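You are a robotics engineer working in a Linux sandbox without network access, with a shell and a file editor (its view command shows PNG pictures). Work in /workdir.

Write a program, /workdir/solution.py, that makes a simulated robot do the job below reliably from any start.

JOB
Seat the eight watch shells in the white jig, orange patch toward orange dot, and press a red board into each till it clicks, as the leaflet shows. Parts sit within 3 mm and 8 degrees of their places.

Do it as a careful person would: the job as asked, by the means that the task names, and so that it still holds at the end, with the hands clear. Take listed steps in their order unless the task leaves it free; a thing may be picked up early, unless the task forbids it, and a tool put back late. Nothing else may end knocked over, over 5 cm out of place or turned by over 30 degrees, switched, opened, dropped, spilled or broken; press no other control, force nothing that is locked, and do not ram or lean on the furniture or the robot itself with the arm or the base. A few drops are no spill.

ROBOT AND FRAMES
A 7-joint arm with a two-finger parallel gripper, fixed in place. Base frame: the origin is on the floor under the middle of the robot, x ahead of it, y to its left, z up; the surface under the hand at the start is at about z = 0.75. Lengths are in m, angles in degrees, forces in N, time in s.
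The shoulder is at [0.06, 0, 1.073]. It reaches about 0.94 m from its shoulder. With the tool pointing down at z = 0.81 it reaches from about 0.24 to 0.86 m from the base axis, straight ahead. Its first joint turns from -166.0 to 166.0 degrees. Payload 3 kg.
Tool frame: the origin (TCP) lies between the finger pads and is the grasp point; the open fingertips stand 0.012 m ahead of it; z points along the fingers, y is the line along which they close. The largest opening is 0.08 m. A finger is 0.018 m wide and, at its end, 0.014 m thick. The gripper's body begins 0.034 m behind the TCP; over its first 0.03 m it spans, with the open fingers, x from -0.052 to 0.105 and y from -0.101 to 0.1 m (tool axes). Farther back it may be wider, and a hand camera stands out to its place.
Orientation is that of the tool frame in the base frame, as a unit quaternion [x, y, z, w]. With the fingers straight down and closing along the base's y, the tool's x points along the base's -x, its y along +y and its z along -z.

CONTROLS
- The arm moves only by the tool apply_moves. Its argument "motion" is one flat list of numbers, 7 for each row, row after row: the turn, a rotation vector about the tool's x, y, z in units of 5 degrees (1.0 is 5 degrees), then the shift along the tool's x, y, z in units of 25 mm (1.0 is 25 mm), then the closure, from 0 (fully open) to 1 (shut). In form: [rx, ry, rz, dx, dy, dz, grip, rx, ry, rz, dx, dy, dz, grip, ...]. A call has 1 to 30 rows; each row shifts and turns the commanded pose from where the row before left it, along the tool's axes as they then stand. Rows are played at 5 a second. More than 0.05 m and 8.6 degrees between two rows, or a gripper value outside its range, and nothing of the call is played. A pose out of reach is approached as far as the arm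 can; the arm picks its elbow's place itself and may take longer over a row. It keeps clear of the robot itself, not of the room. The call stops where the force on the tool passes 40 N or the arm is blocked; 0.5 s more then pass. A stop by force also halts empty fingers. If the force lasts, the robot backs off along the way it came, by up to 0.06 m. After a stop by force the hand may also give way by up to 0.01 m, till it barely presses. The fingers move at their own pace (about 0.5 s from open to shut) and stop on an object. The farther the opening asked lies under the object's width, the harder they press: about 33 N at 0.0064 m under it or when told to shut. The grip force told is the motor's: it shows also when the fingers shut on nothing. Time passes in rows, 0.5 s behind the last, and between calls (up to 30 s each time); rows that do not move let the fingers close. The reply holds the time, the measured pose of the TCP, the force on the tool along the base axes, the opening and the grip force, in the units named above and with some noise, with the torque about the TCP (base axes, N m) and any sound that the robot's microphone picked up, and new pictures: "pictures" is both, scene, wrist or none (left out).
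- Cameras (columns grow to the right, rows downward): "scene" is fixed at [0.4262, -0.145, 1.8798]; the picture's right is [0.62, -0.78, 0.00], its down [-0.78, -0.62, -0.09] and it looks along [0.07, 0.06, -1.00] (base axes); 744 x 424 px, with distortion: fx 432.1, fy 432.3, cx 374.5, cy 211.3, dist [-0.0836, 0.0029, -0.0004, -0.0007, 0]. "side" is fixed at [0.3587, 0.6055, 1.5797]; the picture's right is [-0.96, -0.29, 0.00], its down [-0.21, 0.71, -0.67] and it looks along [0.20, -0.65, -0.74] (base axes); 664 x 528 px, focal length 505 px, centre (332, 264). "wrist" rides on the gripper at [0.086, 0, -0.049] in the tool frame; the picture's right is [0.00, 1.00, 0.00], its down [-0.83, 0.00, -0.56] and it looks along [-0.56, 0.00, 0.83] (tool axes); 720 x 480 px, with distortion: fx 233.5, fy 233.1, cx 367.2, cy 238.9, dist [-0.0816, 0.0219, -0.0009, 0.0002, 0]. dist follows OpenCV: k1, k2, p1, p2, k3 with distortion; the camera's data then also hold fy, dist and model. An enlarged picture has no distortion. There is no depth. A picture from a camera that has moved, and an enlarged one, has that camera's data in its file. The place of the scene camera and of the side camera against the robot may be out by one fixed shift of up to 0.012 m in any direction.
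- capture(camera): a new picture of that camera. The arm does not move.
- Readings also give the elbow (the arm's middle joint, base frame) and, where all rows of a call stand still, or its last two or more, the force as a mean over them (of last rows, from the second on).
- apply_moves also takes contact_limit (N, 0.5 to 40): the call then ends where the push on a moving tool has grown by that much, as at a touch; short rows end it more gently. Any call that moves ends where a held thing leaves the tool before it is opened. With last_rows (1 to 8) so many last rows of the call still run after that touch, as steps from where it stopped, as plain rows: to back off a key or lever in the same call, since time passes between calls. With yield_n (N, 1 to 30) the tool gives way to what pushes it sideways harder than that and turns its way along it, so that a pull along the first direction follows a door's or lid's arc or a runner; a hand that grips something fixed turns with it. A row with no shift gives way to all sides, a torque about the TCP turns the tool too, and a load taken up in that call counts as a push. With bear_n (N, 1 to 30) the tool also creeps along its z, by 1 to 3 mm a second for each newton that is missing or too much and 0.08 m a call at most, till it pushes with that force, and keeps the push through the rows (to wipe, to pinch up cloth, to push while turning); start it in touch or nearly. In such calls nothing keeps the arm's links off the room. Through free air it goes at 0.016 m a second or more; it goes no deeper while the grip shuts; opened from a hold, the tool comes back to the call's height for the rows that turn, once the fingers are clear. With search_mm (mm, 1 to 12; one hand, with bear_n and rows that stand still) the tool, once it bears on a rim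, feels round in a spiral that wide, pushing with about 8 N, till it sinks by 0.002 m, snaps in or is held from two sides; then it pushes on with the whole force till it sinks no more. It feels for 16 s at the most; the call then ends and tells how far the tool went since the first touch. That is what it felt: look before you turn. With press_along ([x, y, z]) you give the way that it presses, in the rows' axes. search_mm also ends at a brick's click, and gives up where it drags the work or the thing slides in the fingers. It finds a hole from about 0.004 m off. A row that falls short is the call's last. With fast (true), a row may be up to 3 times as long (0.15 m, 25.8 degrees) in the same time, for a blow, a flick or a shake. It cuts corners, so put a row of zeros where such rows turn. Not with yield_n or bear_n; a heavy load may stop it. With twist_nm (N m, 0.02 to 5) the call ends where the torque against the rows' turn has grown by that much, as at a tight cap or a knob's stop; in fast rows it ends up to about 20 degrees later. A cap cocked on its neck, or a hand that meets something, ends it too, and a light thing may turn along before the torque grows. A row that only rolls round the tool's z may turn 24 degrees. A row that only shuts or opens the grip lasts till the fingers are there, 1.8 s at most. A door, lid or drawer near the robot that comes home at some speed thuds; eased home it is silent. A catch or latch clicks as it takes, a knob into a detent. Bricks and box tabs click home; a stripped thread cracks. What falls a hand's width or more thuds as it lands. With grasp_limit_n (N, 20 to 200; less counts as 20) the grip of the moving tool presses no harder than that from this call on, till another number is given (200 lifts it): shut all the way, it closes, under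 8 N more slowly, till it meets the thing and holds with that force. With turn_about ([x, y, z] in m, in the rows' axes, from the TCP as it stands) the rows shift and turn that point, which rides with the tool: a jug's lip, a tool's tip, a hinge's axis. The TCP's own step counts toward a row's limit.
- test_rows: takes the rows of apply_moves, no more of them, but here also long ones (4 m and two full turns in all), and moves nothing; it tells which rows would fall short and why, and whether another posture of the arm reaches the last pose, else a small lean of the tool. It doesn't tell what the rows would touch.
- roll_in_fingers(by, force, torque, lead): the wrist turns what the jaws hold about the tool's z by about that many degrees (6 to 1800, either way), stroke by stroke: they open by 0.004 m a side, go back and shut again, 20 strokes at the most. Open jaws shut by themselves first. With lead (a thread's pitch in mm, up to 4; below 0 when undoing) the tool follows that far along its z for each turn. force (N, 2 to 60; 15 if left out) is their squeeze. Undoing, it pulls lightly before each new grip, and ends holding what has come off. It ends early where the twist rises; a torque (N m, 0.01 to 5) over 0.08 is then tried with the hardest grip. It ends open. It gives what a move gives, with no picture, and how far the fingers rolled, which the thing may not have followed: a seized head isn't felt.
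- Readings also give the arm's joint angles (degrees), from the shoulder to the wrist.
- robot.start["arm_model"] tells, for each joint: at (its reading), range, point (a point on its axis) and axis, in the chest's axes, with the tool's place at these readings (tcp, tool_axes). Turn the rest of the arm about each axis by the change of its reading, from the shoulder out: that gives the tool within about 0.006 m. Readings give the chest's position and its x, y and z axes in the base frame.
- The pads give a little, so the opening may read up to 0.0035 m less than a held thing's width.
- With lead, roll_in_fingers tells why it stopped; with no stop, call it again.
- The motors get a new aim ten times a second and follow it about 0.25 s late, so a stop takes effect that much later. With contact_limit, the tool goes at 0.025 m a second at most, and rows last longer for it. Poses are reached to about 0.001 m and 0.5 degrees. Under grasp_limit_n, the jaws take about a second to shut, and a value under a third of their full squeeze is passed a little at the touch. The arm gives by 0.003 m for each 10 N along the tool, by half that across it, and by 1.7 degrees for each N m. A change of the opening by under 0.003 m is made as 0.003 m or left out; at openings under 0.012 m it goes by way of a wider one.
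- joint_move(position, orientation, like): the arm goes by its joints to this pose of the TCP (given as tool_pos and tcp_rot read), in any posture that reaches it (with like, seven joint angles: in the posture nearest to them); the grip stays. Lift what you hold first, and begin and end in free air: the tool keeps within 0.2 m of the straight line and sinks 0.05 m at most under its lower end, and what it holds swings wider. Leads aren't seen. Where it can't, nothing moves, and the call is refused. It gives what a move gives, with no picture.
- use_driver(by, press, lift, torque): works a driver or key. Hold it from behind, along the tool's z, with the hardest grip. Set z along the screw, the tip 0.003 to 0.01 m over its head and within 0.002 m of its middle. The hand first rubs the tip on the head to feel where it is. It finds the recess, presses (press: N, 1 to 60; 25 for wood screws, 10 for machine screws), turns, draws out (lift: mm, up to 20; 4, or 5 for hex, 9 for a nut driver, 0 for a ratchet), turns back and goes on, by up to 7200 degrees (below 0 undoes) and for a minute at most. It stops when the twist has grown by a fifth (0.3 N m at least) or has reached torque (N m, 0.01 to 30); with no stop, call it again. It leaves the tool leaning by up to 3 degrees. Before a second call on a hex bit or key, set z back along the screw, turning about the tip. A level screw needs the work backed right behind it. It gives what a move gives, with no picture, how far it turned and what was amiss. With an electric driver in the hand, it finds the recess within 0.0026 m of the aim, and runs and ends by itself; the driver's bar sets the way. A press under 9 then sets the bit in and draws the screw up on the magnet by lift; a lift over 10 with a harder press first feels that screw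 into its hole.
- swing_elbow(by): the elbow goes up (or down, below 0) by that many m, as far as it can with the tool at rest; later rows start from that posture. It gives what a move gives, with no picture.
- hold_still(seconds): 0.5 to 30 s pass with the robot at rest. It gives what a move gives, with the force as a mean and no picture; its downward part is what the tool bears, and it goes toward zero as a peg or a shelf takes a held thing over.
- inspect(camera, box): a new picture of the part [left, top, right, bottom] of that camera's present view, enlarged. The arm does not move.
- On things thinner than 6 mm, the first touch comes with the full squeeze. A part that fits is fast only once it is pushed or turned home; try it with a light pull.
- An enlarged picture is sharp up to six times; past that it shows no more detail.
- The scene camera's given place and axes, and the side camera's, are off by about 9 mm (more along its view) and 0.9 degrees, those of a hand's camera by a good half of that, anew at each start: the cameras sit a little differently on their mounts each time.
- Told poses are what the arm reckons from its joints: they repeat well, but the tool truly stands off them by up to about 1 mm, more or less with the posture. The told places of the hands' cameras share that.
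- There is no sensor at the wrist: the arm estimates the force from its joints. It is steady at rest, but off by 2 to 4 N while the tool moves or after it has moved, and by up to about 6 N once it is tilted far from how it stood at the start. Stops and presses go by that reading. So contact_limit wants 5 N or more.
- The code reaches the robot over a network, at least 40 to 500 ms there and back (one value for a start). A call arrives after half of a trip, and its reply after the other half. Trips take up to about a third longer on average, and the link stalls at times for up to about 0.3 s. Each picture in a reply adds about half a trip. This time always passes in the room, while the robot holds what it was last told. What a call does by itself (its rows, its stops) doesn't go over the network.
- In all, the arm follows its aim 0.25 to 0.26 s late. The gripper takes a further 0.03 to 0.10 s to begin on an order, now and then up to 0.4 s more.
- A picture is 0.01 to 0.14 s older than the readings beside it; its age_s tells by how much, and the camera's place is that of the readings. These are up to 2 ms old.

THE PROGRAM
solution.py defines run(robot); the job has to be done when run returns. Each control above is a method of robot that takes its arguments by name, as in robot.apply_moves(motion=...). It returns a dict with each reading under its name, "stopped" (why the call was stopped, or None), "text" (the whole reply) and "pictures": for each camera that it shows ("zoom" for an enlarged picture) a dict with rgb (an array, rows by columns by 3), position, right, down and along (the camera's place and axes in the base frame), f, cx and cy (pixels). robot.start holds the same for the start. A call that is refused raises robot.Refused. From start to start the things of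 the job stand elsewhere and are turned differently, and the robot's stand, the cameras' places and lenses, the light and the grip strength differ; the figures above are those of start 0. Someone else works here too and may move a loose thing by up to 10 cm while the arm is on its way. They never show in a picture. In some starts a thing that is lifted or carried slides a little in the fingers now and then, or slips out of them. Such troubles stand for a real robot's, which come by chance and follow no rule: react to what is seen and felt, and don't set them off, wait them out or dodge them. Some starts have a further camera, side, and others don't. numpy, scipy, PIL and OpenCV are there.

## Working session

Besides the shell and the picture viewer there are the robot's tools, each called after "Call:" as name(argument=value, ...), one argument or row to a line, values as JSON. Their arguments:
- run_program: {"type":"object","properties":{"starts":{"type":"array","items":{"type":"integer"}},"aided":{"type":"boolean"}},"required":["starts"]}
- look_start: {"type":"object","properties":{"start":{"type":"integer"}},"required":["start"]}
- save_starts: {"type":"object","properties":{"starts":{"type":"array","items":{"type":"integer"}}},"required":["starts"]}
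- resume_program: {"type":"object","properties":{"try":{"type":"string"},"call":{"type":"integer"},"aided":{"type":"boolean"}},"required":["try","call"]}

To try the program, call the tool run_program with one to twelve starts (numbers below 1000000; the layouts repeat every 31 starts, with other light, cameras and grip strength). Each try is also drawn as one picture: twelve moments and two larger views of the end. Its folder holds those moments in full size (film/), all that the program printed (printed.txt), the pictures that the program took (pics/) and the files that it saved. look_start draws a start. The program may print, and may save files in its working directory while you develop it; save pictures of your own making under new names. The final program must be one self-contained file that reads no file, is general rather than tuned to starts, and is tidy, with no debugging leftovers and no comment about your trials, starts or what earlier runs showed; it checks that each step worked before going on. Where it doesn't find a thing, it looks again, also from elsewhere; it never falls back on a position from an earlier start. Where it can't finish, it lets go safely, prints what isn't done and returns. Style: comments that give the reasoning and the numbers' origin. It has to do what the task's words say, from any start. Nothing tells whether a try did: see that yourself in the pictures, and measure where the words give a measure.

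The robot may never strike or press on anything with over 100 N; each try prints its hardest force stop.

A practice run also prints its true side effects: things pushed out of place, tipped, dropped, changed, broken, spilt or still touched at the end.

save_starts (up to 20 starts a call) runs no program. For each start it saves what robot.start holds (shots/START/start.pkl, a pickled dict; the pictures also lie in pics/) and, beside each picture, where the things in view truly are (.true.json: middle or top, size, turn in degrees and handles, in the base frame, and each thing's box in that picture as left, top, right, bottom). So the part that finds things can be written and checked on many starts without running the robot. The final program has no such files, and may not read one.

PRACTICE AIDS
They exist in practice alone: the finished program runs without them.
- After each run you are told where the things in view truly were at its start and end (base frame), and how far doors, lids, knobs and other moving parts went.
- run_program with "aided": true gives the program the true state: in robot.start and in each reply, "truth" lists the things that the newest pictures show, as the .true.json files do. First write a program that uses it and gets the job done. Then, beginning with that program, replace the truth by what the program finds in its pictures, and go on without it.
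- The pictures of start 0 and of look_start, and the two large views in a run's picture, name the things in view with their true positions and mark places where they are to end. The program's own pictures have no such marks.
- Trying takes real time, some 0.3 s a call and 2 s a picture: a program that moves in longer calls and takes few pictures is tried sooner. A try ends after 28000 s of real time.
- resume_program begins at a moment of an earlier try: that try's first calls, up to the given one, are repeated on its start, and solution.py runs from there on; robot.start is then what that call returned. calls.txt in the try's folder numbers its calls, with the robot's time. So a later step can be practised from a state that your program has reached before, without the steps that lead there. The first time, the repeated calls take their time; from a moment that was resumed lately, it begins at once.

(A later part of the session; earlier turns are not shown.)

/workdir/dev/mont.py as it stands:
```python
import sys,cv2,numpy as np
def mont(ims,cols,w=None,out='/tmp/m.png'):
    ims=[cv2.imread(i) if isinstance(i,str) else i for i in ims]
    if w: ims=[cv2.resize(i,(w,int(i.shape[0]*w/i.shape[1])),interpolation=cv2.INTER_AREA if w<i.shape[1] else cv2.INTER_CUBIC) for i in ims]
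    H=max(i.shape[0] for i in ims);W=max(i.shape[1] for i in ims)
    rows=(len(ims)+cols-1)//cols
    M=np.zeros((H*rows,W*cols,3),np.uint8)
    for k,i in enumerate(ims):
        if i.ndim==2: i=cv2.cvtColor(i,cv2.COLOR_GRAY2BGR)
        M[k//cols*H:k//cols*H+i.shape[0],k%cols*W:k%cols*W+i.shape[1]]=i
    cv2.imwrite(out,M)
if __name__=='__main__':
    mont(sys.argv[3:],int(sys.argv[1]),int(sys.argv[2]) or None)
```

Call:
run_program(
  starts=[425,426,427,428,429,430,431,432,433,434,435,436],
)

```text
start 425: the program ran to its end; ended at 823 s after 546 calls; force stops 0; side effects: none; picture: runs/055_start425/film.png
truly, at the start (base frame, m): bare watch shell middle [0.508, 0.517, 0.759], turned -97.0 degrees; bare watch shell middle [0.49, 0.445, 0.759], turned -104.0 degrees; bare watch shell middle [0.562, 0.503, 0.759], turned 65.0 degrees; bare watch shell middle [0.545, 0.431, 0.759], turned -106.0 degrees; bare watch shell middle [0.617, 0.49, 0.759], turned -115.0 degrees; bare watch shell middle [0.599, 0.418, 0.759], turned 80.0 degrees; bare watch shell middle [0.671, 0.476, 0.759], turned -105.0 degrees; bare watch shell middle [0.653, 0.404, 0.759], turned -94.0 degrees; red watch board middle [0.779, -0.153, 0.767], turned 74.0 degrees; red watch board middle [0.523, -0.163, 0.765], turned 176.0 degrees; red watch board middle [0.613, -0.314, 0.761], turned -152.0 degrees; red watch board middle [0.445, 0.017, 0.761], turned -75.0 degrees; red watch board middle [0.787, -0.327, 0.761], turned 61.0 degrees; red watch board middle [0.49, -0.304, 0.761], turned 81.0 degrees; red watch board middle [0.622, -0.03, 0.763], turned 12.0 degrees; red watch board middle [0.496, -0.053, 0.761], turned -175.0 degrees
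truly, at the end (base frame, m): bare watch shell middle [0.575, 0.189, 0.771], turned -90.0 degrees; bare watch shell middle [0.576, 0.119, 0.771], turned -90.0 degrees; bare watch shell middle [0.575, 0.048, 0.771], turned -90.0 degrees; bare watch shell middle [0.646, 0.188, 0.771], turned -90.0 degrees; bare watch shell middle [0.645, 0.258, 0.771], turned -90.0 degrees; bare watch shell middle [0.646, 0.049, 0.771], turned -90.0 degrees; bare watch shell middle [0.576, 0.258, 0.771], turned -90.0 degrees; bare watch shell middle [0.645, 0.118, 0.771], turned -90.0 degrees; red watch board middle [0.568, 0.181, 0.781], turned -90.0 degrees; red watch board middle [0.638, 0.041, 0.781], turned -90.0 degrees; red watch board middle [0.638, 0.181, 0.781], turned -90.0 degrees; red watch board middle [0.638, 0.25, 0.781], turned -90.0 degrees; red watch board middle [0.637, 0.111, 0.781], turned -90.0 degrees; red watch board middle [0.568, 0.04, 0.781], turned -90.0 degrees; red watch board middle [0.568, 0.251, 0.781], turned -90.0 degrees; red watch board middle [0.568, 0.111, 0.781], turned -90.0 degrees
All eight shells are seated, and each board has clicked home.
real 745 cpu 34 troubles 0

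start 426: the program ran to its end; ended at 935 s after 572 calls; force stops 0; side effects: none; picture: runs/055_start426/film.png
truly, at the start (base frame, m): bare watch shell middle [0.579, 0.317, 0.759], turned -61.0 degrees; bare watch shell middle [0.605, 0.249, 0.759], turned -68.0 degrees; bare watch shell middle [0.631, 0.338, 0.759], turned 101.0 degrees; bare watch shell middle [0.658, 0.269, 0.759], turned -71.0 degrees; bare watch shell middle [0.683, 0.358, 0.759], turned -80.0 degrees; bare watch shell middle [0.71, 0.289, 0.759], turned 115.0 degrees; bare watch shell middle [0.735, 0.378, 0.759], turned -70.0 degrees; bare watch shell middle [0.762, 0.309, 0.759], turned -59.0 degrees; red watch board middle [0.624, -0.476, 0.762], turned -173.0 degrees; red watch board middle [0.577, -0.13, 0.773], turned -136.0 degrees; red watch board middle [0.591, -0.233, 0.761], turned 46.0 degrees; red watch board middle [0.79, -0.174, 0.761], turned 50.0 degrees; red watch board middle [0.794, -0.432, 0.771], turned 24.0 degrees; red watch board middle [0.594, -0.351, 0.768], turned -53.0 degrees; red watch board middle [0.696, -0.22, 0.766], turned 2.0 degrees; red watch board middle [0.518, -0.467, 0.761], turned 110.0 degrees
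truly, at the end (base frame, m): bare watch shell middle [0.625, 0.058, 0.771], turned -90.0 degrees; bare watch shell middle [0.695, -0.151, 0.771], turned -90.0 degrees; bare watch shell middle [0.625, -0.152, 0.771], turned -90.0 degrees; bare watch shell middle [0.695, -0.081, 0.771], turned -90.0 degrees; bare watch shell middle [0.625, -0.082, 0.771], turned -90.0 degrees; bare watch shell middle [0.695, 0.058, 0.771], turned -90.0 degrees; bare watch shell middle [0.625, -0.012, 0.771], turned -90.0 degrees; bare watch shell middle [0.696, -0.012, 0.771], turned -90.0 degrees; red watch board middle [0.688, -0.089, 0.781], turned -90.0 degrees; red watch board middle [0.688, -0.02, 0.781], turned -90.0 degrees; red watch board middle [0.617, -0.089, 0.781], turned -90.0 degrees; red watch board middle [0.687, 0.051, 0.781], turned -90.0 degrees; red watch board middle [0.618, 0.051, 0.781], turned -90.0 degrees; red watch board middle [0.688, -0.159, 0.781], turned -90.0 degrees; red watch board middle [0.618, -0.159, 0.781], turned -90.0 degrees; red watch board middle [0.617, -0.02, 0.781], turned -90.0 degrees
All eight shells are seated, and each board has clicked home.
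real 865 cpu 58 troubles 0

start 427: the program ran to its end; ended at 931 s after 573 calls; force stops 0; side effects: none; picture: runs/055_start427/film.png
truly, at the start (base frame, m): bare watch shell middle [0.597, 0.391, 0.759], turned -86.0 degrees; bare watch shell middle [0.592, 0.317, 0.759], turned -93.0 degrees; bare watch shell middle [0.653, 0.388, 0.759], turned 76.0 degrees; bare watch shell middle [0.648, 0.314, 0.759], turned -95.0 degrees; bare watch shell middle [0.708, 0.385, 0.759], turned -104.0 degrees; bare watch shell middle [0.704, 0.311, 0.759], turned 90.0 degrees; bare watch shell middle [0.764, 0.381, 0.759], turned -95.0 degrees; bare watch shell middle [0.76, 0.308, 0.759], turned -84.0 degrees; red watch board middle [0.837, -0.428, 0.762], turned -169.0 degrees; red watch board middle [0.823, -0.192, 0.761], turned -44.0 degrees; red watch board middle [0.812, -0.025, 0.761], turned 13.0 degrees; red watch board middle [0.563, -0.266, 0.761], turned 76.0 degrees; red watch board middle [0.628, -0.48, 0.761], turned 52.0 degrees; red watch board middle [0.684, -0.348, 0.767], turned -157.0 degrees; red watch board middle [0.572, -0.12, 0.761], turned -97.0 degrees; red watch board middle [0.631, -0.245, 0.77], turned -178.0 degrees
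truly, at the end (base frame, m): bare watch shell middle [0.676, 0.109, 0.771], turned -90.0 degrees; bare watch shell middle [0.675, -0.031, 0.771], turned -90.0 degrees; bare watch shell middle [0.746, 0.037, 0.771], turned -90.0 degrees; bare watch shell middle [0.746, -0.102, 0.771], turned -90.0 degrees; bare watch shell middle [0.745, 0.108, 0.771], turned -90.0 degrees; bare watch shell middle [0.675, 0.038, 0.771], turned -90.0 degrees; bare watch shell middle [0.676, -0.102, 0.771], turned -90.0 degrees; bare watch shell middle [0.746, -0.032, 0.771], turned -90.0 degrees; red watch board middle [0.667, -0.039, 0.781], turned -90.0 degrees; red watch board middle [0.668, -0.11, 0.781], turned -90.0 degrees; red watch board middle [0.738, -0.04, 0.781], turned -90.0 degrees; red watch board middle [0.738, -0.11, 0.781], turned -90.0 degrees; red watch board middle [0.738, 0.101, 0.781], turned -90.0 degrees; red watch board middle [0.668, 0.101, 0.781], turned -90.0 degrees; red watch board middle [0.738, 0.03, 0.781], turned -91.0 degrees; red watch board middle [0.668, 0.03, 0.781], turned -90.0 degrees
All eight shells are seated, and each board has clicked home.
real 829 cpu 27 troubles 0

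start 428: the program ran to its end; ended at 927 s after 572 calls; force stops 0; side effects: none; picture: runs/055_start428/film.png
truly, at the start (base frame, m): bare watch shell middle [0.55, 0.389, 0.759], turned -101.0 degrees; bare watch shell middle [0.527, 0.319, 0.759], turned -108.0 degrees; bare watch shell middle [0.603, 0.371, 0.759], turned 61.0 degrees; bare watch shell middle [0.58, 0.301, 0.759], turned -111.0 degrees; bare watch shell middle [0.656, 0.354, 0.759], turned -119.0 degrees; bare watch shell middle [0.633, 0.283, 0.759], turned 75.0 degrees; bare watch shell middle [0.709, 0.336, 0.759], turned -110.0 degrees; bare watch shell middle [0.686, 0.266, 0.759], turned -99.0 degrees; red watch board middle [0.639, -0.513, 0.761], turned -65.0 degrees; red watch board middle [0.52, -0.485, 0.762], turned 143.0 degrees; red watch board middle [0.749, -0.034, 0.761], turned -41.0 degrees; red watch board middle [0.581, -0.354, 0.765], turned 54.0 degrees; red watch board middle [0.718, -0.162, 0.761], turned -97.0 degrees; red watch board middle [0.447, -0.367, 0.761], turned -63.0 degrees; red watch board middle [0.583, -0.244, 0.761], turned 11.0 degrees; red watch board middle [0.714, -0.525, 0.761], turned 44.0 degrees
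truly, at the end (base frame, m): bare watch shell middle [0.646, -0.153, 0.771], turned -90.0 degrees; bare watch shell middle [0.645, 0.058, 0.771], turned -90.0 degrees; bare watch shell middle [0.576, -0.082, 0.771], turned -90.0 degrees; bare watch shell middle [0.575, 0.057, 0.771], turned -90.0 degrees; bare watch shell middle [0.646, -0.013, 0.771], turned -90.0 degrees; bare watch shell middle [0.575, -0.013, 0.771], turned -90.0 degrees; bare watch shell middle [0.574, -0.153, 0.771], turned -90.0 degrees; bare watch shell middle [0.646, -0.082, 0.771], turned -90.0 degrees; red watch board middle [0.568, -0.09, 0.781], turned -91.0 degrees; red watch board middle [0.638, -0.16, 0.781], turned -90.0 degrees; red watch board middle [0.567, -0.16, 0.781], turned -90.0 degrees; red watch board middle [0.567, 0.05, 0.781], turned -90.0 degrees; red watch board middle [0.638, -0.09, 0.781], turned -90.0 degrees; red watch board middle [0.638, -0.02, 0.781], turned -90.0 degrees; red watch board middle [0.638, 0.051, 0.781], turned -89.0 degrees; red watch board middle [0.568, -0.02, 0.781], turned -90.0 degrees
All eight shells are seated, and each board has clicked home.
real 832 cpu 39 troubles 0

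start 429: the program ran to its end; ended at 1033 s after 629 calls; force stops 0; side effects: none; picture: runs/055_start429/film.png
truly, at the start (base frame, m): bare watch shell middle [0.536, 0.522, 0.759], turned -90.0 degrees; bare watch shell middle [0.527, 0.448, 0.759], turned -97.0 degrees; bare watch shell middle [0.592, 0.515, 0.759], turned 72.0 degrees; bare watch shell middle [0.582, 0.441, 0.759], turned -100.0 degrees; bare watch shell middle [0.647, 0.508, 0.759], turned -108.0 degrees; bare watch shell middle [0.638, 0.434, 0.759], turned 86.0 degrees; bare watch shell middle [0.703, 0.5, 0.759], turned -99.0 degrees; bare watch shell middle [0.694, 0.427, 0.759], turned -88.0 degrees; red watch board middle [0.629, 0.087, 0.773], turned -78.0 degrees; red watch board middle [0.624, -0.022, 0.761], turned 165.0 degrees; red watch board middle [0.696, 0.162, 0.772], turned 176.0 degrees; red watch board middle [0.802, -0.05, 0.762], turned -174.0 degrees; red watch board middle [0.616, -0.204, 0.767], turned -153.0 degrees; red watch board middle [0.858, 0.05, 0.761], turned -82.0 degrees; red watch board middle [0.72, 0.01, 0.773], turned 76.0 degrees; red watch board middle [0.691, -0.314, 0.761], turned -128.0 degrees
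truly, at the end (base frame, m): bare watch shell middle [0.675, 0.188, 0.771], turned -90.0 degrees; bare watch shell middle [0.745, 0.189, 0.771], turned -90.0 degrees; bare watch shell middle [0.676, 0.118, 0.771], turned -90.0 degrees; bare watch shell middle [0.745, 0.258, 0.771], turned -90.0 degrees; bare watch shell middle [0.676, 0.259, 0.771], turned -90.0 degrees; bare watch shell middle [0.746, 0.048, 0.771], turned -90.0 degrees; bare watch shell middle [0.676, 0.048, 0.771], turned -90.0 degrees; bare watch shell middle [0.746, 0.119, 0.771], turned -90.0 degrees; red watch board middle [0.738, 0.111, 0.781], turned -90.0 degrees; red watch board middle [0.668, 0.111, 0.781], turned -90.0 degrees; red watch board middle [0.668, 0.251, 0.781], turned -90.0 degrees; red watch board middle [0.738, 0.181, 0.781], turned -90.0 degrees; red watch board middle [0.667, 0.18, 0.781], turned -90.0 degrees; red watch board middle [0.668, 0.041, 0.781], turned -89.0 degrees; red watch board middle [0.738, 0.251, 0.781], turned -91.0 degrees; red watch board middle [0.738, 0.04, 0.781], turned -90.0 degrees
All eight shells are seated, and each board has clicked home.
real 904 cpu 45 troubles 1

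start 430: the program ran to its end; ended at 2042 s after 1071 calls; force stops 0; side effects: none; picture: runs/055_start430/film.png
truly, at the start (base frame, m): bare watch shell middle [0.085, 0.682, 0.759], turned -33.0 degrees; bare watch shell middle [0.141, 0.634, 0.759], turned -40.0 degrees; bare watch shell middle [0.121, 0.725, 0.759], turned 129.0 degrees; bare watch shell middle [0.177, 0.677, 0.759], turned -43.0 degrees; bare watch shell middle [0.157, 0.767, 0.759], turned -51.0 degrees; bare watch shell middle [0.214, 0.719, 0.759], turned 143.0 degrees; bare watch shell middle [0.194, 0.81, 0.759], turned -42.0 degrees; bare watch shell middle [0.25, 0.762, 0.759], turned -31.0 degrees; red watch board middle [0.85, 0.264, 0.761], turned -128.0 degrees; red watch board middle [0.71, 0.176, 0.765], turned 121.0 degrees; red watch board middle [0.594, 0.279, 0.765], turned 140.0 degrees; red watch board middle [0.65, 0.551, 0.761], turned -125.0 degrees; red watch board middle [0.617, 0.434, 0.761], turned 49.0 degrees; red watch board middle [0.541, 0.365, 0.765], turned -66.0 degrees; red watch board middle [0.517, 0.582, 0.772], turned 135.0 degrees; red watch board middle [0.795, 0.336, 0.769], turned 95.0 degrees
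truly, at the end (base frame, m): bare watch shell middle [0.366, 0.589, 0.771], turned -45.0 degrees; bare watch shell middle [0.465, 0.49, 0.771], turned -45.0 degrees; bare watch shell middle [0.564, 0.49, 0.771], turned -45.0 degrees; bare watch shell middle [0.465, 0.589, 0.771], turned -45.0 degrees; bare watch shell middle [0.416, 0.638, 0.771], turned -45.0 degrees; bare watch shell middle [0.415, 0.54, 0.771], turned -45.0 degrees; bare watch shell middle [0.515, 0.441, 0.771], turned -45.0 degrees; bare watch shell middle [0.515, 0.539, 0.771], turned -45.0 degrees; red watch board middle [0.415, 0.529, 0.781], turned -45.0 degrees; red watch board middle [0.564, 0.479, 0.781], turned -45.0 degrees; red watch board middle [0.366, 0.579, 0.781], turned -45.0 degrees; red watch board middle [0.465, 0.578, 0.781], turned -45.0 degrees; red watch board middle [0.416, 0.628, 0.781], turned -45.0 degrees; red watch board middle [0.465, 0.48, 0.781], turned -45.0 degrees; red watch board middle [0.514, 0.528, 0.781], turned -45.0 degrees; red watch board middle [0.515, 0.43, 0.781], turned -45.0 degrees
All eight shells are seated, and each board has clicked home.
real 1607 cpu 145 troubles 6

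start 431: the program ran to its end; ended at 1040 s after 686 calls; force stops 0; side effects: none; picture: runs/055_start431/film.png
truly, at the start (base frame, m): bare watch shell middle [0.466, -0.407, 0.759], turned -176.0 degrees; bare watch shell middle [0.392, -0.402, 0.759], turned 177.0 degrees; bare watch shell middle [0.462, -0.463, 0.759], turned -14.0 degrees; bare watch shell middle [0.388, -0.458, 0.759], turned 174.0 degrees; bare watch shell middle [0.459, -0.519, 0.759], turned 166.0 degrees; bare watch shell middle [0.385, -0.514, 0.759], turned 0.0 degrees; bare watch shell middle [0.455, -0.575, 0.759], turned 175.0 degrees; bare watch shell middle [0.382, -0.57, 0.759], turned -174.0 degrees; red watch board middle [-0.284, -0.722, 0.761], turned 135.0 degrees; red watch board middle [-0.009, -0.411, 0.761], turned -28.0 degrees; red watch board middle [0.124, -0.656, 0.761], turned -131.0 degrees; red watch board middle [-0.243, -0.585, 0.773], turned 18.0 degrees; red watch board middle [0.088, -0.467, 0.769], turned 82.0 degrees; red watch board middle [-0.38, -0.526, 0.761], turned -85.0 degrees; red watch board middle [-0.258, -0.404, 0.762], turned -174.0 degrees; red watch board middle [0.024, -0.708, 0.761], turned 113.0 degrees
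truly, at the end (base frame, m): bare watch shell middle [0.208, -0.595, 0.771], turned -180.0 degrees; bare watch shell middle [-0.002, -0.525, 0.771], turned 180.0 degrees; bare watch shell middle [0.068, -0.595, 0.771], turned 180.0 degrees; bare watch shell middle [0.209, -0.525, 0.771], turned 180.0 degrees; bare watch shell middle [0.138, -0.595, 0.771], turned -179.0 degrees; bare watch shell middle [0.068, -0.526, 0.771], turned 179.0 degrees; bare watch shell middle [0.137, -0.526, 0.771], turned 180.0 degrees; bare watch shell middle [-0.002, -0.596, 0.771], turned -180.0 degrees; red watch board middle [0.13, -0.518, 0.781], turned 179.0 degrees; red watch board middle [0.201, -0.517, 0.781], turned 179.0 degrees; red watch board middle [0.06, -0.518, 0.781], turned -180.0 degrees; red watch board middle [-0.01, -0.518, 0.781], turned 180.0 degrees; red watch board middle [0.061, -0.587, 0.781], turned 180.0 degrees; red watch board middle [0.201, -0.587, 0.781], turned -180.0 degrees; red watch board middle [0.131, -0.587, 0.781], turned -179.0 degrees; red watch board middle [-0.01, -0.588, 0.781], turned 180.0 degrees
All eight shells are seated, and each board has clicked home.
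real 908 cpu 37 troubles 1

start 432: the program ran to its end; ended at 1075 s after 587 calls; force stops 0; side effects: none; picture: runs/055_start432/film.png
truly, at the start (base frame, m): bare watch shell middle [0.605, 0.459, 0.759], turned -85.0 degrees; bare watch shell middle [0.602, 0.385, 0.759], turned -92.0 degrees; bare watch shell middle [0.661, 0.457, 0.759], turned 77.0 degrees; bare watch shell middle [0.658, 0.383, 0.759], turned -95.0 degrees; bare watch shell middle [0.717, 0.454, 0.759], turned -103.0 degrees; bare watch shell middle [0.714, 0.38, 0.759], turned 91.0 degrees; bare watch shell middle [0.773, 0.452, 0.759], turned -94.0 degrees; bare watch shell middle [0.77, 0.378, 0.759], turned -83.0 degrees; red watch board middle [0.479, -0.417, 0.761], turned 112.0 degrees; red watch board middle [0.754, -0.115, 0.761], turned -147.0 degrees; red watch board middle [0.639, -0.128, 0.761], turned 68.0 degrees; red watch board middle [0.825, -0.25, 0.761], turned 159.0 degrees; red watch board middle [0.709, -0.016, 0.761], turned 83.0 degrees; red watch board middle [0.615, -0.392, 0.765], turned 11.0 degrees; red watch board middle [0.455, -0.228, 0.761], turned 138.0 degrees; red watch board middle [0.825, -0.357, 0.761], turned 147.0 degrees
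truly, at the end (base frame, m): bare watch shell middle [0.576, 0.159, 0.771], turned -90.0 degrees; bare watch shell middle [0.646, 0.088, 0.771], turned -90.0 degrees; bare watch shell middle [0.644, -0.051, 0.771], turned -90.0 degrees; bare watch shell middle [0.645, 0.157, 0.771], turned -90.0 degrees; bare watch shell middle [0.576, 0.018, 0.771], turned -90.0 degrees; bare watch shell middle [0.646, 0.018, 0.771], turned -90.0 degrees; bare watch shell middle [0.575, -0.052, 0.771], turned -90.0 degrees; bare watch shell middle [0.575, 0.088, 0.771], turned -90.0 degrees; red watch board middle [0.568, 0.08, 0.781], turned -90.0 degrees; red watch board middle [0.638, 0.01, 0.781], turned -90.0 degrees; red watch board middle [0.567, -0.059, 0.781], turned -90.0 degrees; red watch board middle [0.637, -0.059, 0.781], turned -91.0 degrees; red watch board middle [0.638, 0.08, 0.781], turned -90.0 degrees; red watch board middle [0.638, 0.15, 0.781], turned -90.0 degrees; red watch board middle [0.568, 0.01, 0.781], turned -90.0 degrees; red watch board middle [0.568, 0.151, 0.781], turned -90.0 degrees
All eight shells are seated, and each board has clicked home.
real 910 cpu 34 troubles 0

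start 433: the program ran to its end; ended at 1045 s after 578 calls; force stops 1, the hardest at 40 N; side effects: none; picture: runs/055_start433/film.png
truly, at the start (base frame, m): bare watch shell middle [0.456, 0.691, 0.759], turned -89.0 degrees; bare watch shell middle [0.447, 0.617, 0.759], turned -96.0 degrees; bare watch shell middle [0.512, 0.684, 0.759], turned 72.0 degrees; bare watch shell middle [0.503, 0.611, 0.759], turned -99.0 degrees; bare watch shell middle [0.567, 0.678, 0.759], turned -108.0 degrees; bare watch shell middle [0.558, 0.604, 0.759], turned 87.0 degrees; bare watch shell middle [0.623, 0.671, 0.759], turned -98.0 degrees; bare watch shell middle [0.614, 0.598, 0.759], turned -87.0 degrees; red watch board middle [0.771, 0.279, 0.761], turned 83.0 degrees; red watch board middle [0.461, 0.17, 0.761], turned -11.0 degrees; red watch board middle [0.441, 0.093, 0.761], turned -67.0 degrees; red watch board middle [0.694, -0.065, 0.769], turned 56.0 degrees; red watch board middle [0.667, 0.193, 0.771], turned -158.0 degrees; red watch board middle [0.528, -0.043, 0.77], turned -146.0 degrees; red watch board middle [0.556, 0.175, 0.761], turned 131.0 degrees; red watch board middle [0.825, -0.059, 0.761], turned -151.0 degrees
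truly, at the end (base frame, m): bare watch shell middle [0.645, 0.319, 0.771], turned -90.0 degrees; bare watch shell middle [0.646, 0.388, 0.771], turned -90.0 degrees; bare watch shell middle [0.576, 0.458, 0.771], turned -90.0 degrees; bare watch shell middle [0.646, 0.459, 0.771], turned -90.0 degrees; bare watch shell middle [0.575, 0.318, 0.771], turned -90.0 degrees; bare watch shell middle [0.644, 0.247, 0.771], turned -90.0 degrees; bare watch shell middle [0.575, 0.248, 0.771], turned -90.0 degrees; bare watch shell middle [0.575, 0.388, 0.771], turned -90.0 degrees; red watch board middle [0.568, 0.451, 0.781], turned -90.0 degrees; red watch board middle [0.638, 0.451, 0.781], turned -91.0 degrees; red watch board middle [0.637, 0.311, 0.781], turned -90.0 degrees; red watch board middle [0.567, 0.31, 0.781], turned -90.0 degrees; red watch board middle [0.638, 0.38, 0.781], turned -90.0 degrees; red watch board middle [0.568, 0.24, 0.781], turned -90.0 degrees; red watch board middle [0.568, 0.381, 0.781], turned -90.0 degrees; red watch board middle [0.637, 0.24, 0.781], turned -89.0 degrees
All eight shells are seated, and each board has clicked home.
real 895 cpu 37 troubles 0

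start 434: the program ran to its end; ended at 928 s after 564 calls; force stops 0; side effects: none; picture: runs/055_start434/film.png
truly, at the start (base frame, m): bare watch shell middle [0.496, 0.304, 0.759], turned -56.0 degrees; bare watch shell middle [0.529, 0.237, 0.759], turned -63.0 degrees; bare watch shell middle [0.546, 0.329, 0.759], turned 106.0 degrees; bare watch shell middle [0.579, 0.263, 0.759], turned -66.0 degrees; bare watch shell middle [0.596, 0.354, 0.759], turned -74.0 degrees; bare watch shell middle [0.629, 0.288, 0.759], turned 120.0 degrees; bare watch shell middle [0.646, 0.379, 0.759], turned -65.0 degrees; bare watch shell middle [0.679, 0.313, 0.759], turned -54.0 degrees; red watch board middle [0.505, -0.211, 0.765], turned -50.0 degrees; red watch board middle [0.659, -0.528, 0.761], turned 76.0 degrees; red watch board middle [0.708, -0.456, 0.766], turned -17.0 degrees; red watch board middle [0.58, -0.423, 0.771], turned 114.0 degrees; red watch board middle [0.639, -0.185, 0.775], turned 157.0 degrees; red watch board middle [0.552, -0.523, 0.761], turned 18.0 degrees; red watch board middle [0.739, -0.09, 0.761], turned 39.0 degrees; red watch board middle [0.746, -0.268, 0.763], turned 145.0 degrees
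truly, at the end (base frame, m): bare watch shell middle [0.575, 0.059, 0.771], turned -90.0 degrees; bare watch shell middle [0.645, -0.152, 0.771], turned -89.0 degrees; bare watch shell middle [0.575, -0.082, 0.771], turned -90.0 degrees; bare watch shell middle [0.645, -0.081, 0.771], turned -90.0 degrees; bare watch shell middle [0.575, -0.012, 0.771], turned -90.0 degrees; bare watch shell middle [0.645, 0.058, 0.771], turned -90.0 degrees; bare watch shell middle [0.575, -0.152, 0.771], turned -90.0 degrees; bare watch shell middle [0.645, -0.011, 0.771], turned -90.0 degrees; red watch board middle [0.568, -0.019, 0.781], turned -90.0 degrees; red watch board middle [0.637, -0.16, 0.781], turned -90.0 degrees; red watch board middle [0.568, -0.089, 0.781], turned -90.0 degrees; red watch board middle [0.567, -0.159, 0.781], turned -90.0 degrees; red watch board middle [0.638, -0.019, 0.781], turned -90.0 degrees; red watch board middle [0.638, 0.051, 0.781], turned -90.0 degrees; red watch board middle [0.567, 0.051, 0.781], turned -90.0 degrees; red watch board middle [0.637, -0.089, 0.781], turned -89.0 degrees
All eight shells are seated, and each board has clicked home.
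real 828 cpu 42 troubles 0

start 435: the program ran to its end; ended at 850 s after 525 calls; force stops 0; side effects: none; picture: runs/055_start435/film.png
truly, at the start (base frame, m): bare watch shell middle [0.542, 0.483, 0.759], turned -106.0 degrees; bare watch shell middle [0.512, 0.415, 0.759], turned -113.0 degrees; bare watch shell middle [0.593, 0.46, 0.759], turned 56.0 degrees; bare watch shell middle [0.563, 0.392, 0.759], turned -116.0 degrees; bare watch shell middle [0.644, 0.438, 0.759], turned -125.0 degrees; bare watch shell middle [0.614, 0.37, 0.759], turned 70.0 degrees; bare watch shell middle [0.695, 0.415, 0.759], turned -115.0 degrees; bare watch shell middle [0.666, 0.347, 0.759], turned -104.0 degrees; red watch board middle [0.472, -0.222, 0.761], turned 15.0 degrees; red watch board middle [0.84, -0.28, 0.761], turned 73.0 degrees; red watch board middle [0.484, -0.009, 0.761], turned -16.0 degrees; red watch board middle [0.636, -0.15, 0.762], turned 78.0 degrees; red watch board middle [0.75, -0.065, 0.761], turned 47.0 degrees; red watch board middle [0.506, -0.103, 0.766], turned -162.0 degrees; red watch board middle [0.743, -0.387, 0.762], turned -15.0 degrees; red watch board middle [0.529, -0.344, 0.77], turned -132.0 degrees
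truly, at the end (base frame, m): bare watch shell middle [0.575, 0.088, 0.771], turned -90.0 degrees; bare watch shell middle [0.575, -0.052, 0.771], turned -90.0 degrees; bare watch shell middle [0.575, 0.018, 0.771], turned -90.0 degrees; bare watch shell middle [0.576, 0.157, 0.771], turned -90.0 degrees; bare watch shell middle [0.646, 0.158, 0.771], turned -90.0 degrees; bare watch shell middle [0.645, -0.051, 0.771], turned -90.0 degrees; bare watch shell middle [0.646, 0.088, 0.771], turned -90.0 degrees; bare watch shell middle [0.645, 0.018, 0.771], turned -90.0 degrees; red watch board middle [0.638, 0.15, 0.781], turned -90.0 degrees; red watch board middle [0.568, -0.059, 0.781], turned -90.0 degrees; red watch board middle [0.568, 0.15, 0.781], turned -90.0 degrees; red watch board middle [0.638, 0.011, 0.781], turned -90.0 degrees; red watch board middle [0.638, 0.081, 0.781], turned -90.0 degrees; red watch board middle [0.567, 0.08, 0.781], turned -90.0 degrees; red watch board middle [0.567, 0.01, 0.781], turned -90.0 degrees; red watch board middle [0.638, -0.059, 0.781], turned -90.0 degrees
All eight shells are seated, and each board has clicked home.
real 770 cpu 28 troubles 0

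start 436: the program ran to its end; ended at 1023 s after 644 calls; force stops 0; side effects: none; picture: runs/055_start436/film.png
truly, at the start (base frame, m): bare watch shell middle [0.492, 0.37, 0.759], turned -68.0 degrees; bare watch shell middle [0.511, 0.299, 0.759], turned -75.0 degrees; bare watch shell middle [0.546, 0.384, 0.759], turned 94.0 degrees; bare watch shell middle [0.566, 0.313, 0.759], turned -77.0 degrees; bare watch shell middle [0.601, 0.399, 0.759], turned -86.0 degrees; bare watch shell middle [0.62, 0.328, 0.759], turned 109.0 degrees; bare watch shell middle [0.655, 0.413, 0.759], turned -77.0 degrees; bare watch shell middle [0.674, 0.342, 0.759], turned -65.0 degrees; red watch board middle [0.807, -0.421, 0.761], turned 76.0 degrees; red watch board middle [0.529, -0.073, 0.761], turned -155.0 degrees; red watch board middle [0.643, -0.136, 0.762], turned -37.0 degrees; red watch board middle [0.728, -0.165, 0.763], turned -32.0 degrees; red watch board middle [0.558, 0.033, 0.767], turned 30.0 degrees; red watch board middle [0.52, -0.235, 0.761], turned 53.0 degrees; red watch board middle [0.697, -0.328, 0.765], turned -21.0 degrees; red watch board middle [0.676, -0.008, 0.773], turned 157.0 degrees
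truly, at the end (base frame, m): bare watch shell middle [0.626, 0.088, 0.771], turned -90.0 degrees; bare watch shell middle [0.696, 0.018, 0.771], turned -90.0 degrees; bare watch shell middle [0.695, -0.052, 0.771], turned -90.0 degrees; bare watch shell middle [0.695, 0.088, 0.771], turned -90.0 degrees; bare watch shell middle [0.696, 0.158, 0.771], turned -90.0 degrees; bare watch shell middle [0.626, 0.158, 0.771], turned -90.0 degrees; bare watch shell middle [0.626, 0.018, 0.771], turned -90.0 degrees; bare watch shell middle [0.625, -0.051, 0.771], turned -90.0 degrees; red watch board middle [0.618, 0.08, 0.781], turned -90.0 degrees; red watch board middle [0.688, 0.011, 0.781], turned -91.0 degrees; red watch board middle [0.688, 0.151, 0.781], turned -90.0 degrees; red watch board middle [0.617, -0.059, 0.781], turned -91.0 degrees; red watch board middle [0.618, 0.15, 0.781], turned -91.0 degrees; red watch board middle [0.687, -0.06, 0.781], turned -90.0 degrees; red watch board middle [0.618, 0.01, 0.781], turned -90.0 degrees; red watch board middle [0.687, 0.081, 0.781], turned -90.0 degrees
All eight shells are seated, and each board has clicked home.
real 896 cpu 24 troubles 0
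```

```bash
cd /workdir && grep -n -B6 -A6 -E "stopped=[^N]" runs/055_start433/log.txt | cut -c1-330; grep -v "None$" runs/055_start433/readings.txt | cut -c1-400; awk '{if ($2-p>7.6) printf "call %s %s %.1f s\n", $1, $4, $2-p; p=$2}' runs/055_start433/calls.txt; echo ------; for s in 429 431 430; do echo == $s; grep -E "Trouble|While|\^\^|@@" runs/055_start$s/log.txt | cut -c1-220; done
```

```text
24- 150.1 #64    look_at shell near [0.456 0.691 0.756]: [455.1 690.9 754.1] yaw -89.5 tilt 0.0 share 1.00
25- 153.1 #66    look_at shell near [0.512 0.683 0.756]: [510.9 684.3 754.3] yaw 72.3 tilt 0.3 share 0.98
26- 156.7 #68    look_at shell near [0.568 0.677 0.756]: [566.6 677.6 754.1] yaw -107.8 tilt 0.4 share 1.00
27- 159.9 #70    look_at shell near [0.624 0.671 0.756]: [622.4 670.9 753.8] yaw -98.4 tilt 0.4 share 0.99
28- 159.9 #70    survey SURVEY blue ['[533.6 636.9 749.9] yaw 174.7 tilt 0.0', '[645.    9.5 749.9] yaw 177.6 tilt 0.0'] leaflet [[0.814, 0.562, 0.75], [0.816, 0.132, 0.75]] parts Counter({'board': 8, 'shell': 8})
29- 170.4 #73    look_again board: [678.1 195.  761. ] yaw -157.7 tilt 33.4 share 0.85 | vs guess [0.2 0.6 0. ] yaw -0.1 tilt 0.3
30: 175.5 #75    follow stopped=stopped in row 10: the force on the tool changed by as much as was asked; the commanded pose now lies on the row's line, as far along as the tool got heard=None F [-0.7, -1.0, 1.1] at [0.6516, 0.1725, 0.7715] j [17.3, 39.1, -5.1, 111.2, 66.0, 36.5, 13.0]
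31- 175.5 #75    feel left [-0.5 -0.2  0.5] F [-0.7, -1.0, 1.1] stopped in row 10: the force on the tool changed by as much as was asked; the commanded pose now lies on the row's line, as far along as the tool got
32- 180.3 #77    feel left [ 0.4  0.4 -0.2] F [-0.1, -1.7, 0.1] 
33- 181.7 #78    pick held [28.2  0.2 22.8] yaw 96.0 tilt 14.0 w 2.8 joints [18.0, 34.6, -6.4, 113.0, 62.7, 38.5, 16.6]
34- 181.7 #79    look_again board: [676.2 195.3 788.8] yaw -150.3 tilt 25.6 share 0.76 | vs guess [-1.7 -0.4 -1. ] yaw 0.2 tilt 0.6
35- 181.7 #79 set_aside > ASIDE
36- 190.0 #82    look_again board: [470.4 272.4 779.9] yaw -45.0 tilt 0.6 share 0.76 | vs guess [ 0.5  0.4 -0.1] yaw 0.1 tilt 0.7
--
77- 331.2 #167    feel left [0.4 0.6 0.3] F [-0.5, -1.4, -0.3] 
78- 334.9 #169    feel left [0.8 0.7 0. ] F [0.2, -3.1, -1.1] 
79- 336.3 #170    pick held [ 0.8  0.  15.1] yaw 180.0 tilt 6.0 w 31.9 joints [56.9, 65.1, 4.7, 56.7, -1.5, 53.2, -31.1]
80- 336.3 #171    look_again shell: [456.5 692.2 787. ] yaw -89.4 tilt 0.1 share 0.87 | vs guess [ 0.4 -0.3 -0.4] yaw -0.1 tilt 0.2
81- 342.0 #173    find_seat vs nest [-0.3 -0.1  0. ] yaw 0.0 tilt 0.0[25.2, 38.5, 4.7, 99.8, 3.4, 38.8, -63.8]
82- 344.2 #175    look_again shell: [644.2 319.  778.5] yaw -90.1 tilt 0.2 share 0.93 | vs guess [ 0.   0.1 -0.1] yaw 0.0 tilt 0.2
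83: 347.5 #177    follow stopped=stopped in row 2: the force on the tool passed its limit at 40 N (the readings are from after the stop); the commanded pose is now the measured one heard=None F [-0.6, -2.8, 0.2] at [0.6438, 0.3177, 0.7814] j [24.6, 43.1, 3.6, 101.4, 4.9, 32.9, -66.7]
84- 347.5 #178    look_again shell: [643.5 318.  766.2] yaw -90.1 tilt 0.1 share 0.94 | vs guess [-0.1 -0.1  0.3] yaw 0.1 tilt 0.2
85- 353.2 #182    look_again shell: [643.4 318.4 766. ] yaw -90.1 tilt 0.0 share 0.96 | vs guess [-0.4 -0.1 -0.1] yaw 0.1 tilt 0.1
86- 353.2 #182    note IN NEST 2 shell [-0.4 -1.1  0.1] yaw -0.0 tilt 0.0
87- 353.2 #182 fill > ======== shell 3
88- 359.6 #185    look_again shell: [557.6 604.4 753.8] yaw 86.8 tilt 0.1 share 1.00 | vs guess [ 0.1  0.3 -0.5] yaw -0.0 tilt 0.2
89- 364.7 #187    feel left [-0.3  0.3  0.2] F [-1.2, -2.1, 0.2] 
75 apply_moves 10 [0.6516, 0.1725, 0.7715] [0.455, 0.846, 0.259, -0.098] [-0.7, -1.0, 1.1] 0.017 0.0 [17.3, 39.1, -5.1, 111.2, 66.0, 36.5, 13.0] stopped in row 10: the force on the tool changed by as much as was asked; the commanded pose now lies on the row's line, as far along as the tool got
177 apply_moves 2 [0.6438, 0.3177, 0.7814] [-0.705, 0.707, 0.035, 0.037] [-0.6, -2.8, 0.2] 0.0319 19.7 [24.6, 43.1, 3.6, 101.4, 4.9, 32.9, -66.7] stopped in row 2: the force on the tool passed its limit at 40 N (the readings are from after the stop); the commanded pose is now the measured one
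call 55 apply_moves 14.2 s
------
== 429
@@  189.6 WEDGED [-0.3 -6.9 -0.1] yaw -93.6 tilt 1.3 n [-1.2 -0.6] [[([0.0, 18.0, 0.0], [-0.0, -0.0, -10.0], 12)], [([-18.0, -0.0, -0.0], [0.0, 0.0, 4.0], 20), ([0.0, 0.0, 10.0], [0.0, -25.0, 0.0], 20), ([9.0, 0.0, 5.0],
@@  217.2 ease [ 0. 18.  0.] [  0.   0. -10.] calls 16 went [-2.1 10.8  5.3] turn 10 w 2.7 grip 31.0
Trouble: the fingers didn't get hold of the shell.
      ^^^^ at #300
== 431
Trouble: the fingers didn't get hold of the shell.
      ^^^^ at #245
@@  925.5 NOFIT nest 7 board slack 0 axis 89.2 tilt 147.1 cam 61.3 strain inf [  0.16  50.56  -7.8  158.73]
== 430
Trouble: the jig isn't to be seen.
      ^^^^ at #14
@@  229.5 WEDGED [14.2 60.  -0.7] yaw 179.8 tilt 0.5 n [-0.1 -0.5] [[([-0.0, -18.0, -0.0], [0.0, 0.0, 0.0], 20), ([0.0, 0.0, 10.0], [26.0, 0.0, 0.0], 20), ([0.0, 9.0, 5.0], [0.0, 0.0, 0.0], 6)]]
@@  253.2 ease [ -0. -18.   0.] [0. 0. 0.] calls 13 went [-0.5 -1.6 -0.2] turn 1 w 2.5 grip 40.8
@@  362.4 ease [ 0.  0. 10.] [26.  0.  0.] calls 63 went [-1.2  6.2  2.6] turn 26 w 2.4 grip 41.3
@@  377.5 ease [0. 9. 5.] [0. 0. 0.] calls 9 went [-0.7  9.8  4.6] turn 0 w 2.4 grip 41.2
Trouble: stopped in row 17: the held thing left the tool; the commanded pose is now the measured one.
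      ^^^^ at #204
Trouble: stopped in row 4: the held thing left the tool; the commanded pose is now the measured one.
      ^^^^ at #460
Trouble: stopped in row 8: the held thing left the tool; the commanded pose is now the measured one.
      ^^^^ at #550
Trouble: the shell is no longer where it was.
      ^^^^ at #618
Trouble: stopped in row 11: the held thing left the tool; the commanded pose is now the measured one.
      ^^^^ at #698
@@ 1940.5 NOFIT nest 7 board slack 0 axis 88.9 tilt 135.5 cam 49.4 strain inf [-0.    1.61 63.15 28.49]
```

```bash
cd /workdir && for s in 429 431; do echo == $s; grep -B4 -A22 "Trouble" runs/055_start$s/log.txt | grep -v "look_at board" | cut -c1-200; done; sed -n 296,301p runs/055_start429/readings.txt; sed -n 241,246p runs/055_start431/readings.txt; head -20 runs/055_start430/log.txt | cut -c1-200; ls runs/055_start430/pics | grep png | head -14; cd runs/055_start430/pics; python3 /workdir/dev/mont.py 4 480 $(ls *.png | sort -n | grep -v "^000" | head -12)
```

```text
== 429
 485.6 #292    note IN NEST 5 shell [ 0.2 -0.8  0.1] yaw 0.4 tilt 0.3
 485.6 #292 fill > ======== shell 6
 493.0 #296    look_again shell: [591.8 515.3 754.2] yaw 71.8 tilt 0.4 share 0.99 | vs guess [-0.3  0.1 -0.5] yaw -0.0 tilt 0.2
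 497.7 #298    feel left [-0.3  0.2  0.2] F [-0.1, -0.4, 1.1] 
Trouble: the fingers didn't get hold of the shell.
      ^^^^ at #300
 502.9 #301 fill > ======== shell 6
 572.1 #332    look_at shell near [0.676 0.225 0.772]: None share 1.00
 591.3 #334    look_at shell near [0.535 0.446 0.756]: [533.6 445.5 754.3] yaw 69.5 tilt 0.3 share 1.00
 594.4 #336    look_at shell near [0.706 0.502 0.756]: [703.  501.  754.5] yaw -99.0 tilt 0.3 share 0.99
 594.4 #336    survey SURVEY blue ['[616.1 469.5 750.1] yaw 174.1 tilt 0.0', '[ 742.2 -164.7  750.1] yaw 0.3 tilt 0.0'] leaflet [[0.909, 0.359, 0.75], [0.907, -0.071, 0.75]] parts Counter({'shell': 8,
 601.4 #339    look_again shell: [533.2 445.1 754.1] yaw 69.5 tilt 0.3 share 1.00 | vs guess [-0.5  0.3 -0.2] yaw -0.0 tilt 0.1
 606.1 #341    feel left [ 0.8 -0.2  0.6] F [-1.9, 0.4, 1.0] 
 609.6 #343    feel left [ 0.   0.1 -0.2] F [0.2, 0.2, -0.6] 
 610.9 #344    pick held [ 0.8  0.  15.1] yaw 0.0 tilt 6.0 w 31.9 joints [40.1, 41.3, 3.9, 98.5, -6.7, 45.5, -21.4]
 610.9 #345    look_again shell: [533.7 444.8 787.4] yaw 69.4 tilt 0.4 share 0.96 | vs guess [-0.7  0.  -0.4] yaw -0.0 tilt 0.4
 618.9 #348    find_seat vs nest [0.5 0.3 0.2] yaw -0.0 tilt 0.0[24.2, 32.9, -16.8, 111.0, 24.2, 38.5, 81.0]
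 620.8 #350    look_again shell: [676.3 119.  778.9] yaw -90.3 tilt 0.6 share 0.96 | vs guess [-0.3  0.5 -0.2] yaw -0.1 tilt 0.6
 627.6 #356    look_again shell: [675.4 118.4 766.6] yaw -90.2 tilt 0.4 share 0.92 | vs guess [ 0.3 -0.1  0. ] yaw -0.0 tilt 0.1
 632.7 #360    look_again shell: [675.4 118.5 766.1] yaw -90.3 tilt 0.2 share 0.96 | vs guess [-0.1 -0.  -0.5] yaw -0.0 tilt 0.5
== 431
 370.1 #236    note IN NEST 3 shell [ 0.4  0.3 -0.1] yaw 0.2 tilt 0.2
 370.1 #236 fill > ======== shell 4
 382.4 #241    look_again shell: [ 388.6 -458.   754.6] yaw 174.3 tilt 0.1 share 0.99 | vs guess [ 0.6 -0.   0.3] yaw -0.0 tilt 0.2
 386.8 #243    feel left [-0.1 -0.4  0.9] F [0.7, 0.1, 0.0] 
Trouble: the fingers didn't get hold of the shell.
      ^^^^ at #245
 393.3 #247 fill > ======== shell 4
 459.5 #284    look_at shell near [ 0.393 -0.402  0.756]: [ 392.3 -402.2  754.6] yaw 176.9 tilt 0.2 share 0.97
 463.2 #287    look_at shell near [ 0.441 -0.448  0.756]: [ 439.9 -446.6  754.7] yaw 175.2 tilt 0.1 share 0.99
 467.0 #290    look_at shell near [ 0.385 -0.514  0.756]: [ 385.4 -514.2  754.7] yaw 0.2 tilt 0.4 share 0.98
 471.0 #293    look_at shell near [ 0.457 -0.576  0.756]: [ 455.7 -574.6  754.9] yaw 174.9 tilt 0.3 share 0.99
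 471.0 #293    survey SURVEY blue ['[ 418.  -487.2  750.3] yaw 88.1 tilt 0.0', '[-213.6 -559.   750.3] yaw 91.2 tilt 0.0'] leaflet [[0.297, -0.758, 0.75], [-0.133, -0.758, 0.75]] parts Counter({'shell
 480.1 #297    look_again shell: [ 439.5 -446.   754.4] yaw 175.2 tilt 0.3 share 0.99 | vs guess [ 0.4 -0.6 -0.2] yaw 0.0 tilt 0.4
 485.6 #300    feel left [-0.4 -0.3  0.3] F [1.1, 2.4, -0.4] 
 489.0 #302    feel left [-0.4 -0.1 -0.3] F [0.5, 0.0, -0.6] 
 490.2 #303    pick held [ 0.   0.  14.2] yaw 180.0 tilt 0.0 w 32.0 joints [91.8, -39.6, -142.2, 116.5, -40.1, 37.3, -18.7]
 490.2 #304    look_again shell: [ 438.  -446.9  787. ] yaw 175.1 tilt 0.2 share 0.95 | vs guess [ 0.4 -0.2 -0.3] yaw 0.0 tilt 0.1
 495.3 #307    find_seat vs nest [ 0.3  0.1 -0.2] yaw 0.0 tilt 0.0[88.5, -24.2, -161.4, 126.5, -15.4, 31.0, -61.2]
 497.1 #309    look_again shell: [ 207.9 -525.2  778.9] yaw 180.0 tilt 0.3 share 0.96 | vs guess [-0.2  0.1 -0. ] yaw -0.1 tilt 0.1
 504.5 #316    look_again shell: [ 207.8 -524.9  766.4] yaw -179.9 tilt 0.2 share 0.94 | vs guess [-0.3 -0.1 -0.1] yaw 0.0 tilt 0.1
296 inspect 0 None None None None None None None
297 apply_moves 4 [0.5919, 0.5181, 0.7892] [-0.586, 0.809, -0.031, -0.04] [0.2, 0.9, 2.1] 0.0381 0.0 [35.4, 60.7, 14.6, 66.1, -18.1, 60.4, -18.9] None
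298 apply_moves 11 [0.5917, 0.5161, 0.7694] [-0.587, 0.808, -0.027, -0.04] [-0.1, -0.4, 1.1] 0.0381 0.1 [35.2, 62.4, 14.5, 66.0, -18.1, 58.6, -19.1] None
299 apply_moves 3 [0.592, 0.5161, 0.7697] [-0.584, 0.81, -0.027, -0.039] [0.2, -0.3, 1.2] 0.0008 0.1 [35.2, 62.4, 14.5, 66.0, -18.0, 58.6, -18.8] None
300 apply_moves 3 [0.592, 0.5161, 0.7697] [-0.584, 0.81, -0.027, -0.039] [0.2, -0.3, 1.2] 0.0378 0.1 [35.2, 62.4, 14.5, 66.0, -18.0, 58.6, -18.8] None
301 apply_moves 4 [0.592, 0.516, 0.8002] [-0.584, 0.81, -0.026, -0.039] [-0.1, 0.8, 1.0] 0.0378 0.0 [34.8, 59.0, 14.9, 67.6, -17.5, 60.5, -18.9] None
241 inspect 0 None None None None None None None
242 apply_moves 4 [0.3885, -0.4584, 0.7891] [0.051, 0.999, -0.001, 0.001] [0.3, 1.3, 0.0] 0.038 0.0 [98.4, -34.0, -154.6, 121.9, -29.0, 29.7, -28.6] None
243 apply_moves 11 [0.3884, -0.4584, 0.7697] [0.048, 0.999, -0.002, 0.0] [0.7, 0.1, 0.0] 0.038 0.1 [88.2, -41.0, -145.1, 119.6, -44.1, 32.7, -19.4] None
244 apply_moves 3 [0.3884, -0.4584, 0.7697] [0.048, 0.999, -0.002, 0.0] [0.6, 0.1, 0.1] 0.0 4.0 [88.2, -41.0, -145.1, 119.6, -44.1, 32.7, -19.4] None
245 apply_moves 3 [0.3884, -0.4584, 0.7697] [0.048, 0.999, -0.002, 0.0] [0.7, 0.2, 0.1] 0.038 0.0 [88.2, -41.0, -145.1, 119.6, -44.1, 32.7, -19.4] None
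246 apply_moves 4 [0.3883, -0.4586, 0.7998] [0.048, 0.999, -0.002, 0.0] [0.2, -0.2, -0.3] 0.038 0.1 [85.3, -37.5, -141.4, 121.0, -41.4, 35.1, -21.2] None
   4.2 #3    spot_jig None
   6.6 #5    spot_jig None
   9.9 #7    spot_jig None
  14.9 #9    spot_jig None
  21.4 #11    spot_jig None
  29.9 #14    spot_jig None
Trouble: the jig isn't to be seen.
      ^^^^ at #14
  36.9 #18    spot_jig None
  39.3 #20    spot_jig None
  42.7 #22    spot_jig [464.4 543.6 762. ] yaw -44.8 tilt 0.0
  75.1 #36    calibrate corr [-0.07  0.25  0.01] [-0.61 -3.98 -4.13] jig [464.5 539.5 762.1] yaw -45.0 tilt 0.0
      6 dots mean [-0.17  0.1 ] sd [0.04 0.04]
      6 dots mean [-0.03 -0.03] sd [0.08 0.04]
      6 dots mean [0.   0.13] sd [0.04 0.08]
      4 dots mean [ 0.   -0.03] sd [0.04 0.04]
      6 dots mean [ 0.05 -0.18] sd [0.05 0.04]
      8 dots mean [0.04 0.01] sd [0.04 0.04]
      4 dots mean [0.04 0.  ] sd [0.03 0.02]
  75.1 #36 fill > ======== shell 0
000_scene.png
000_side.png
000_wrist.png
001_scene.png
003_wrist.png
006_wrist.png
008_wrist.png
011_wrist.png
014_wrist.png
018_wrist.png
020_scene.png
022_wrist.png
025_wrist.png
028_wrist.png
```

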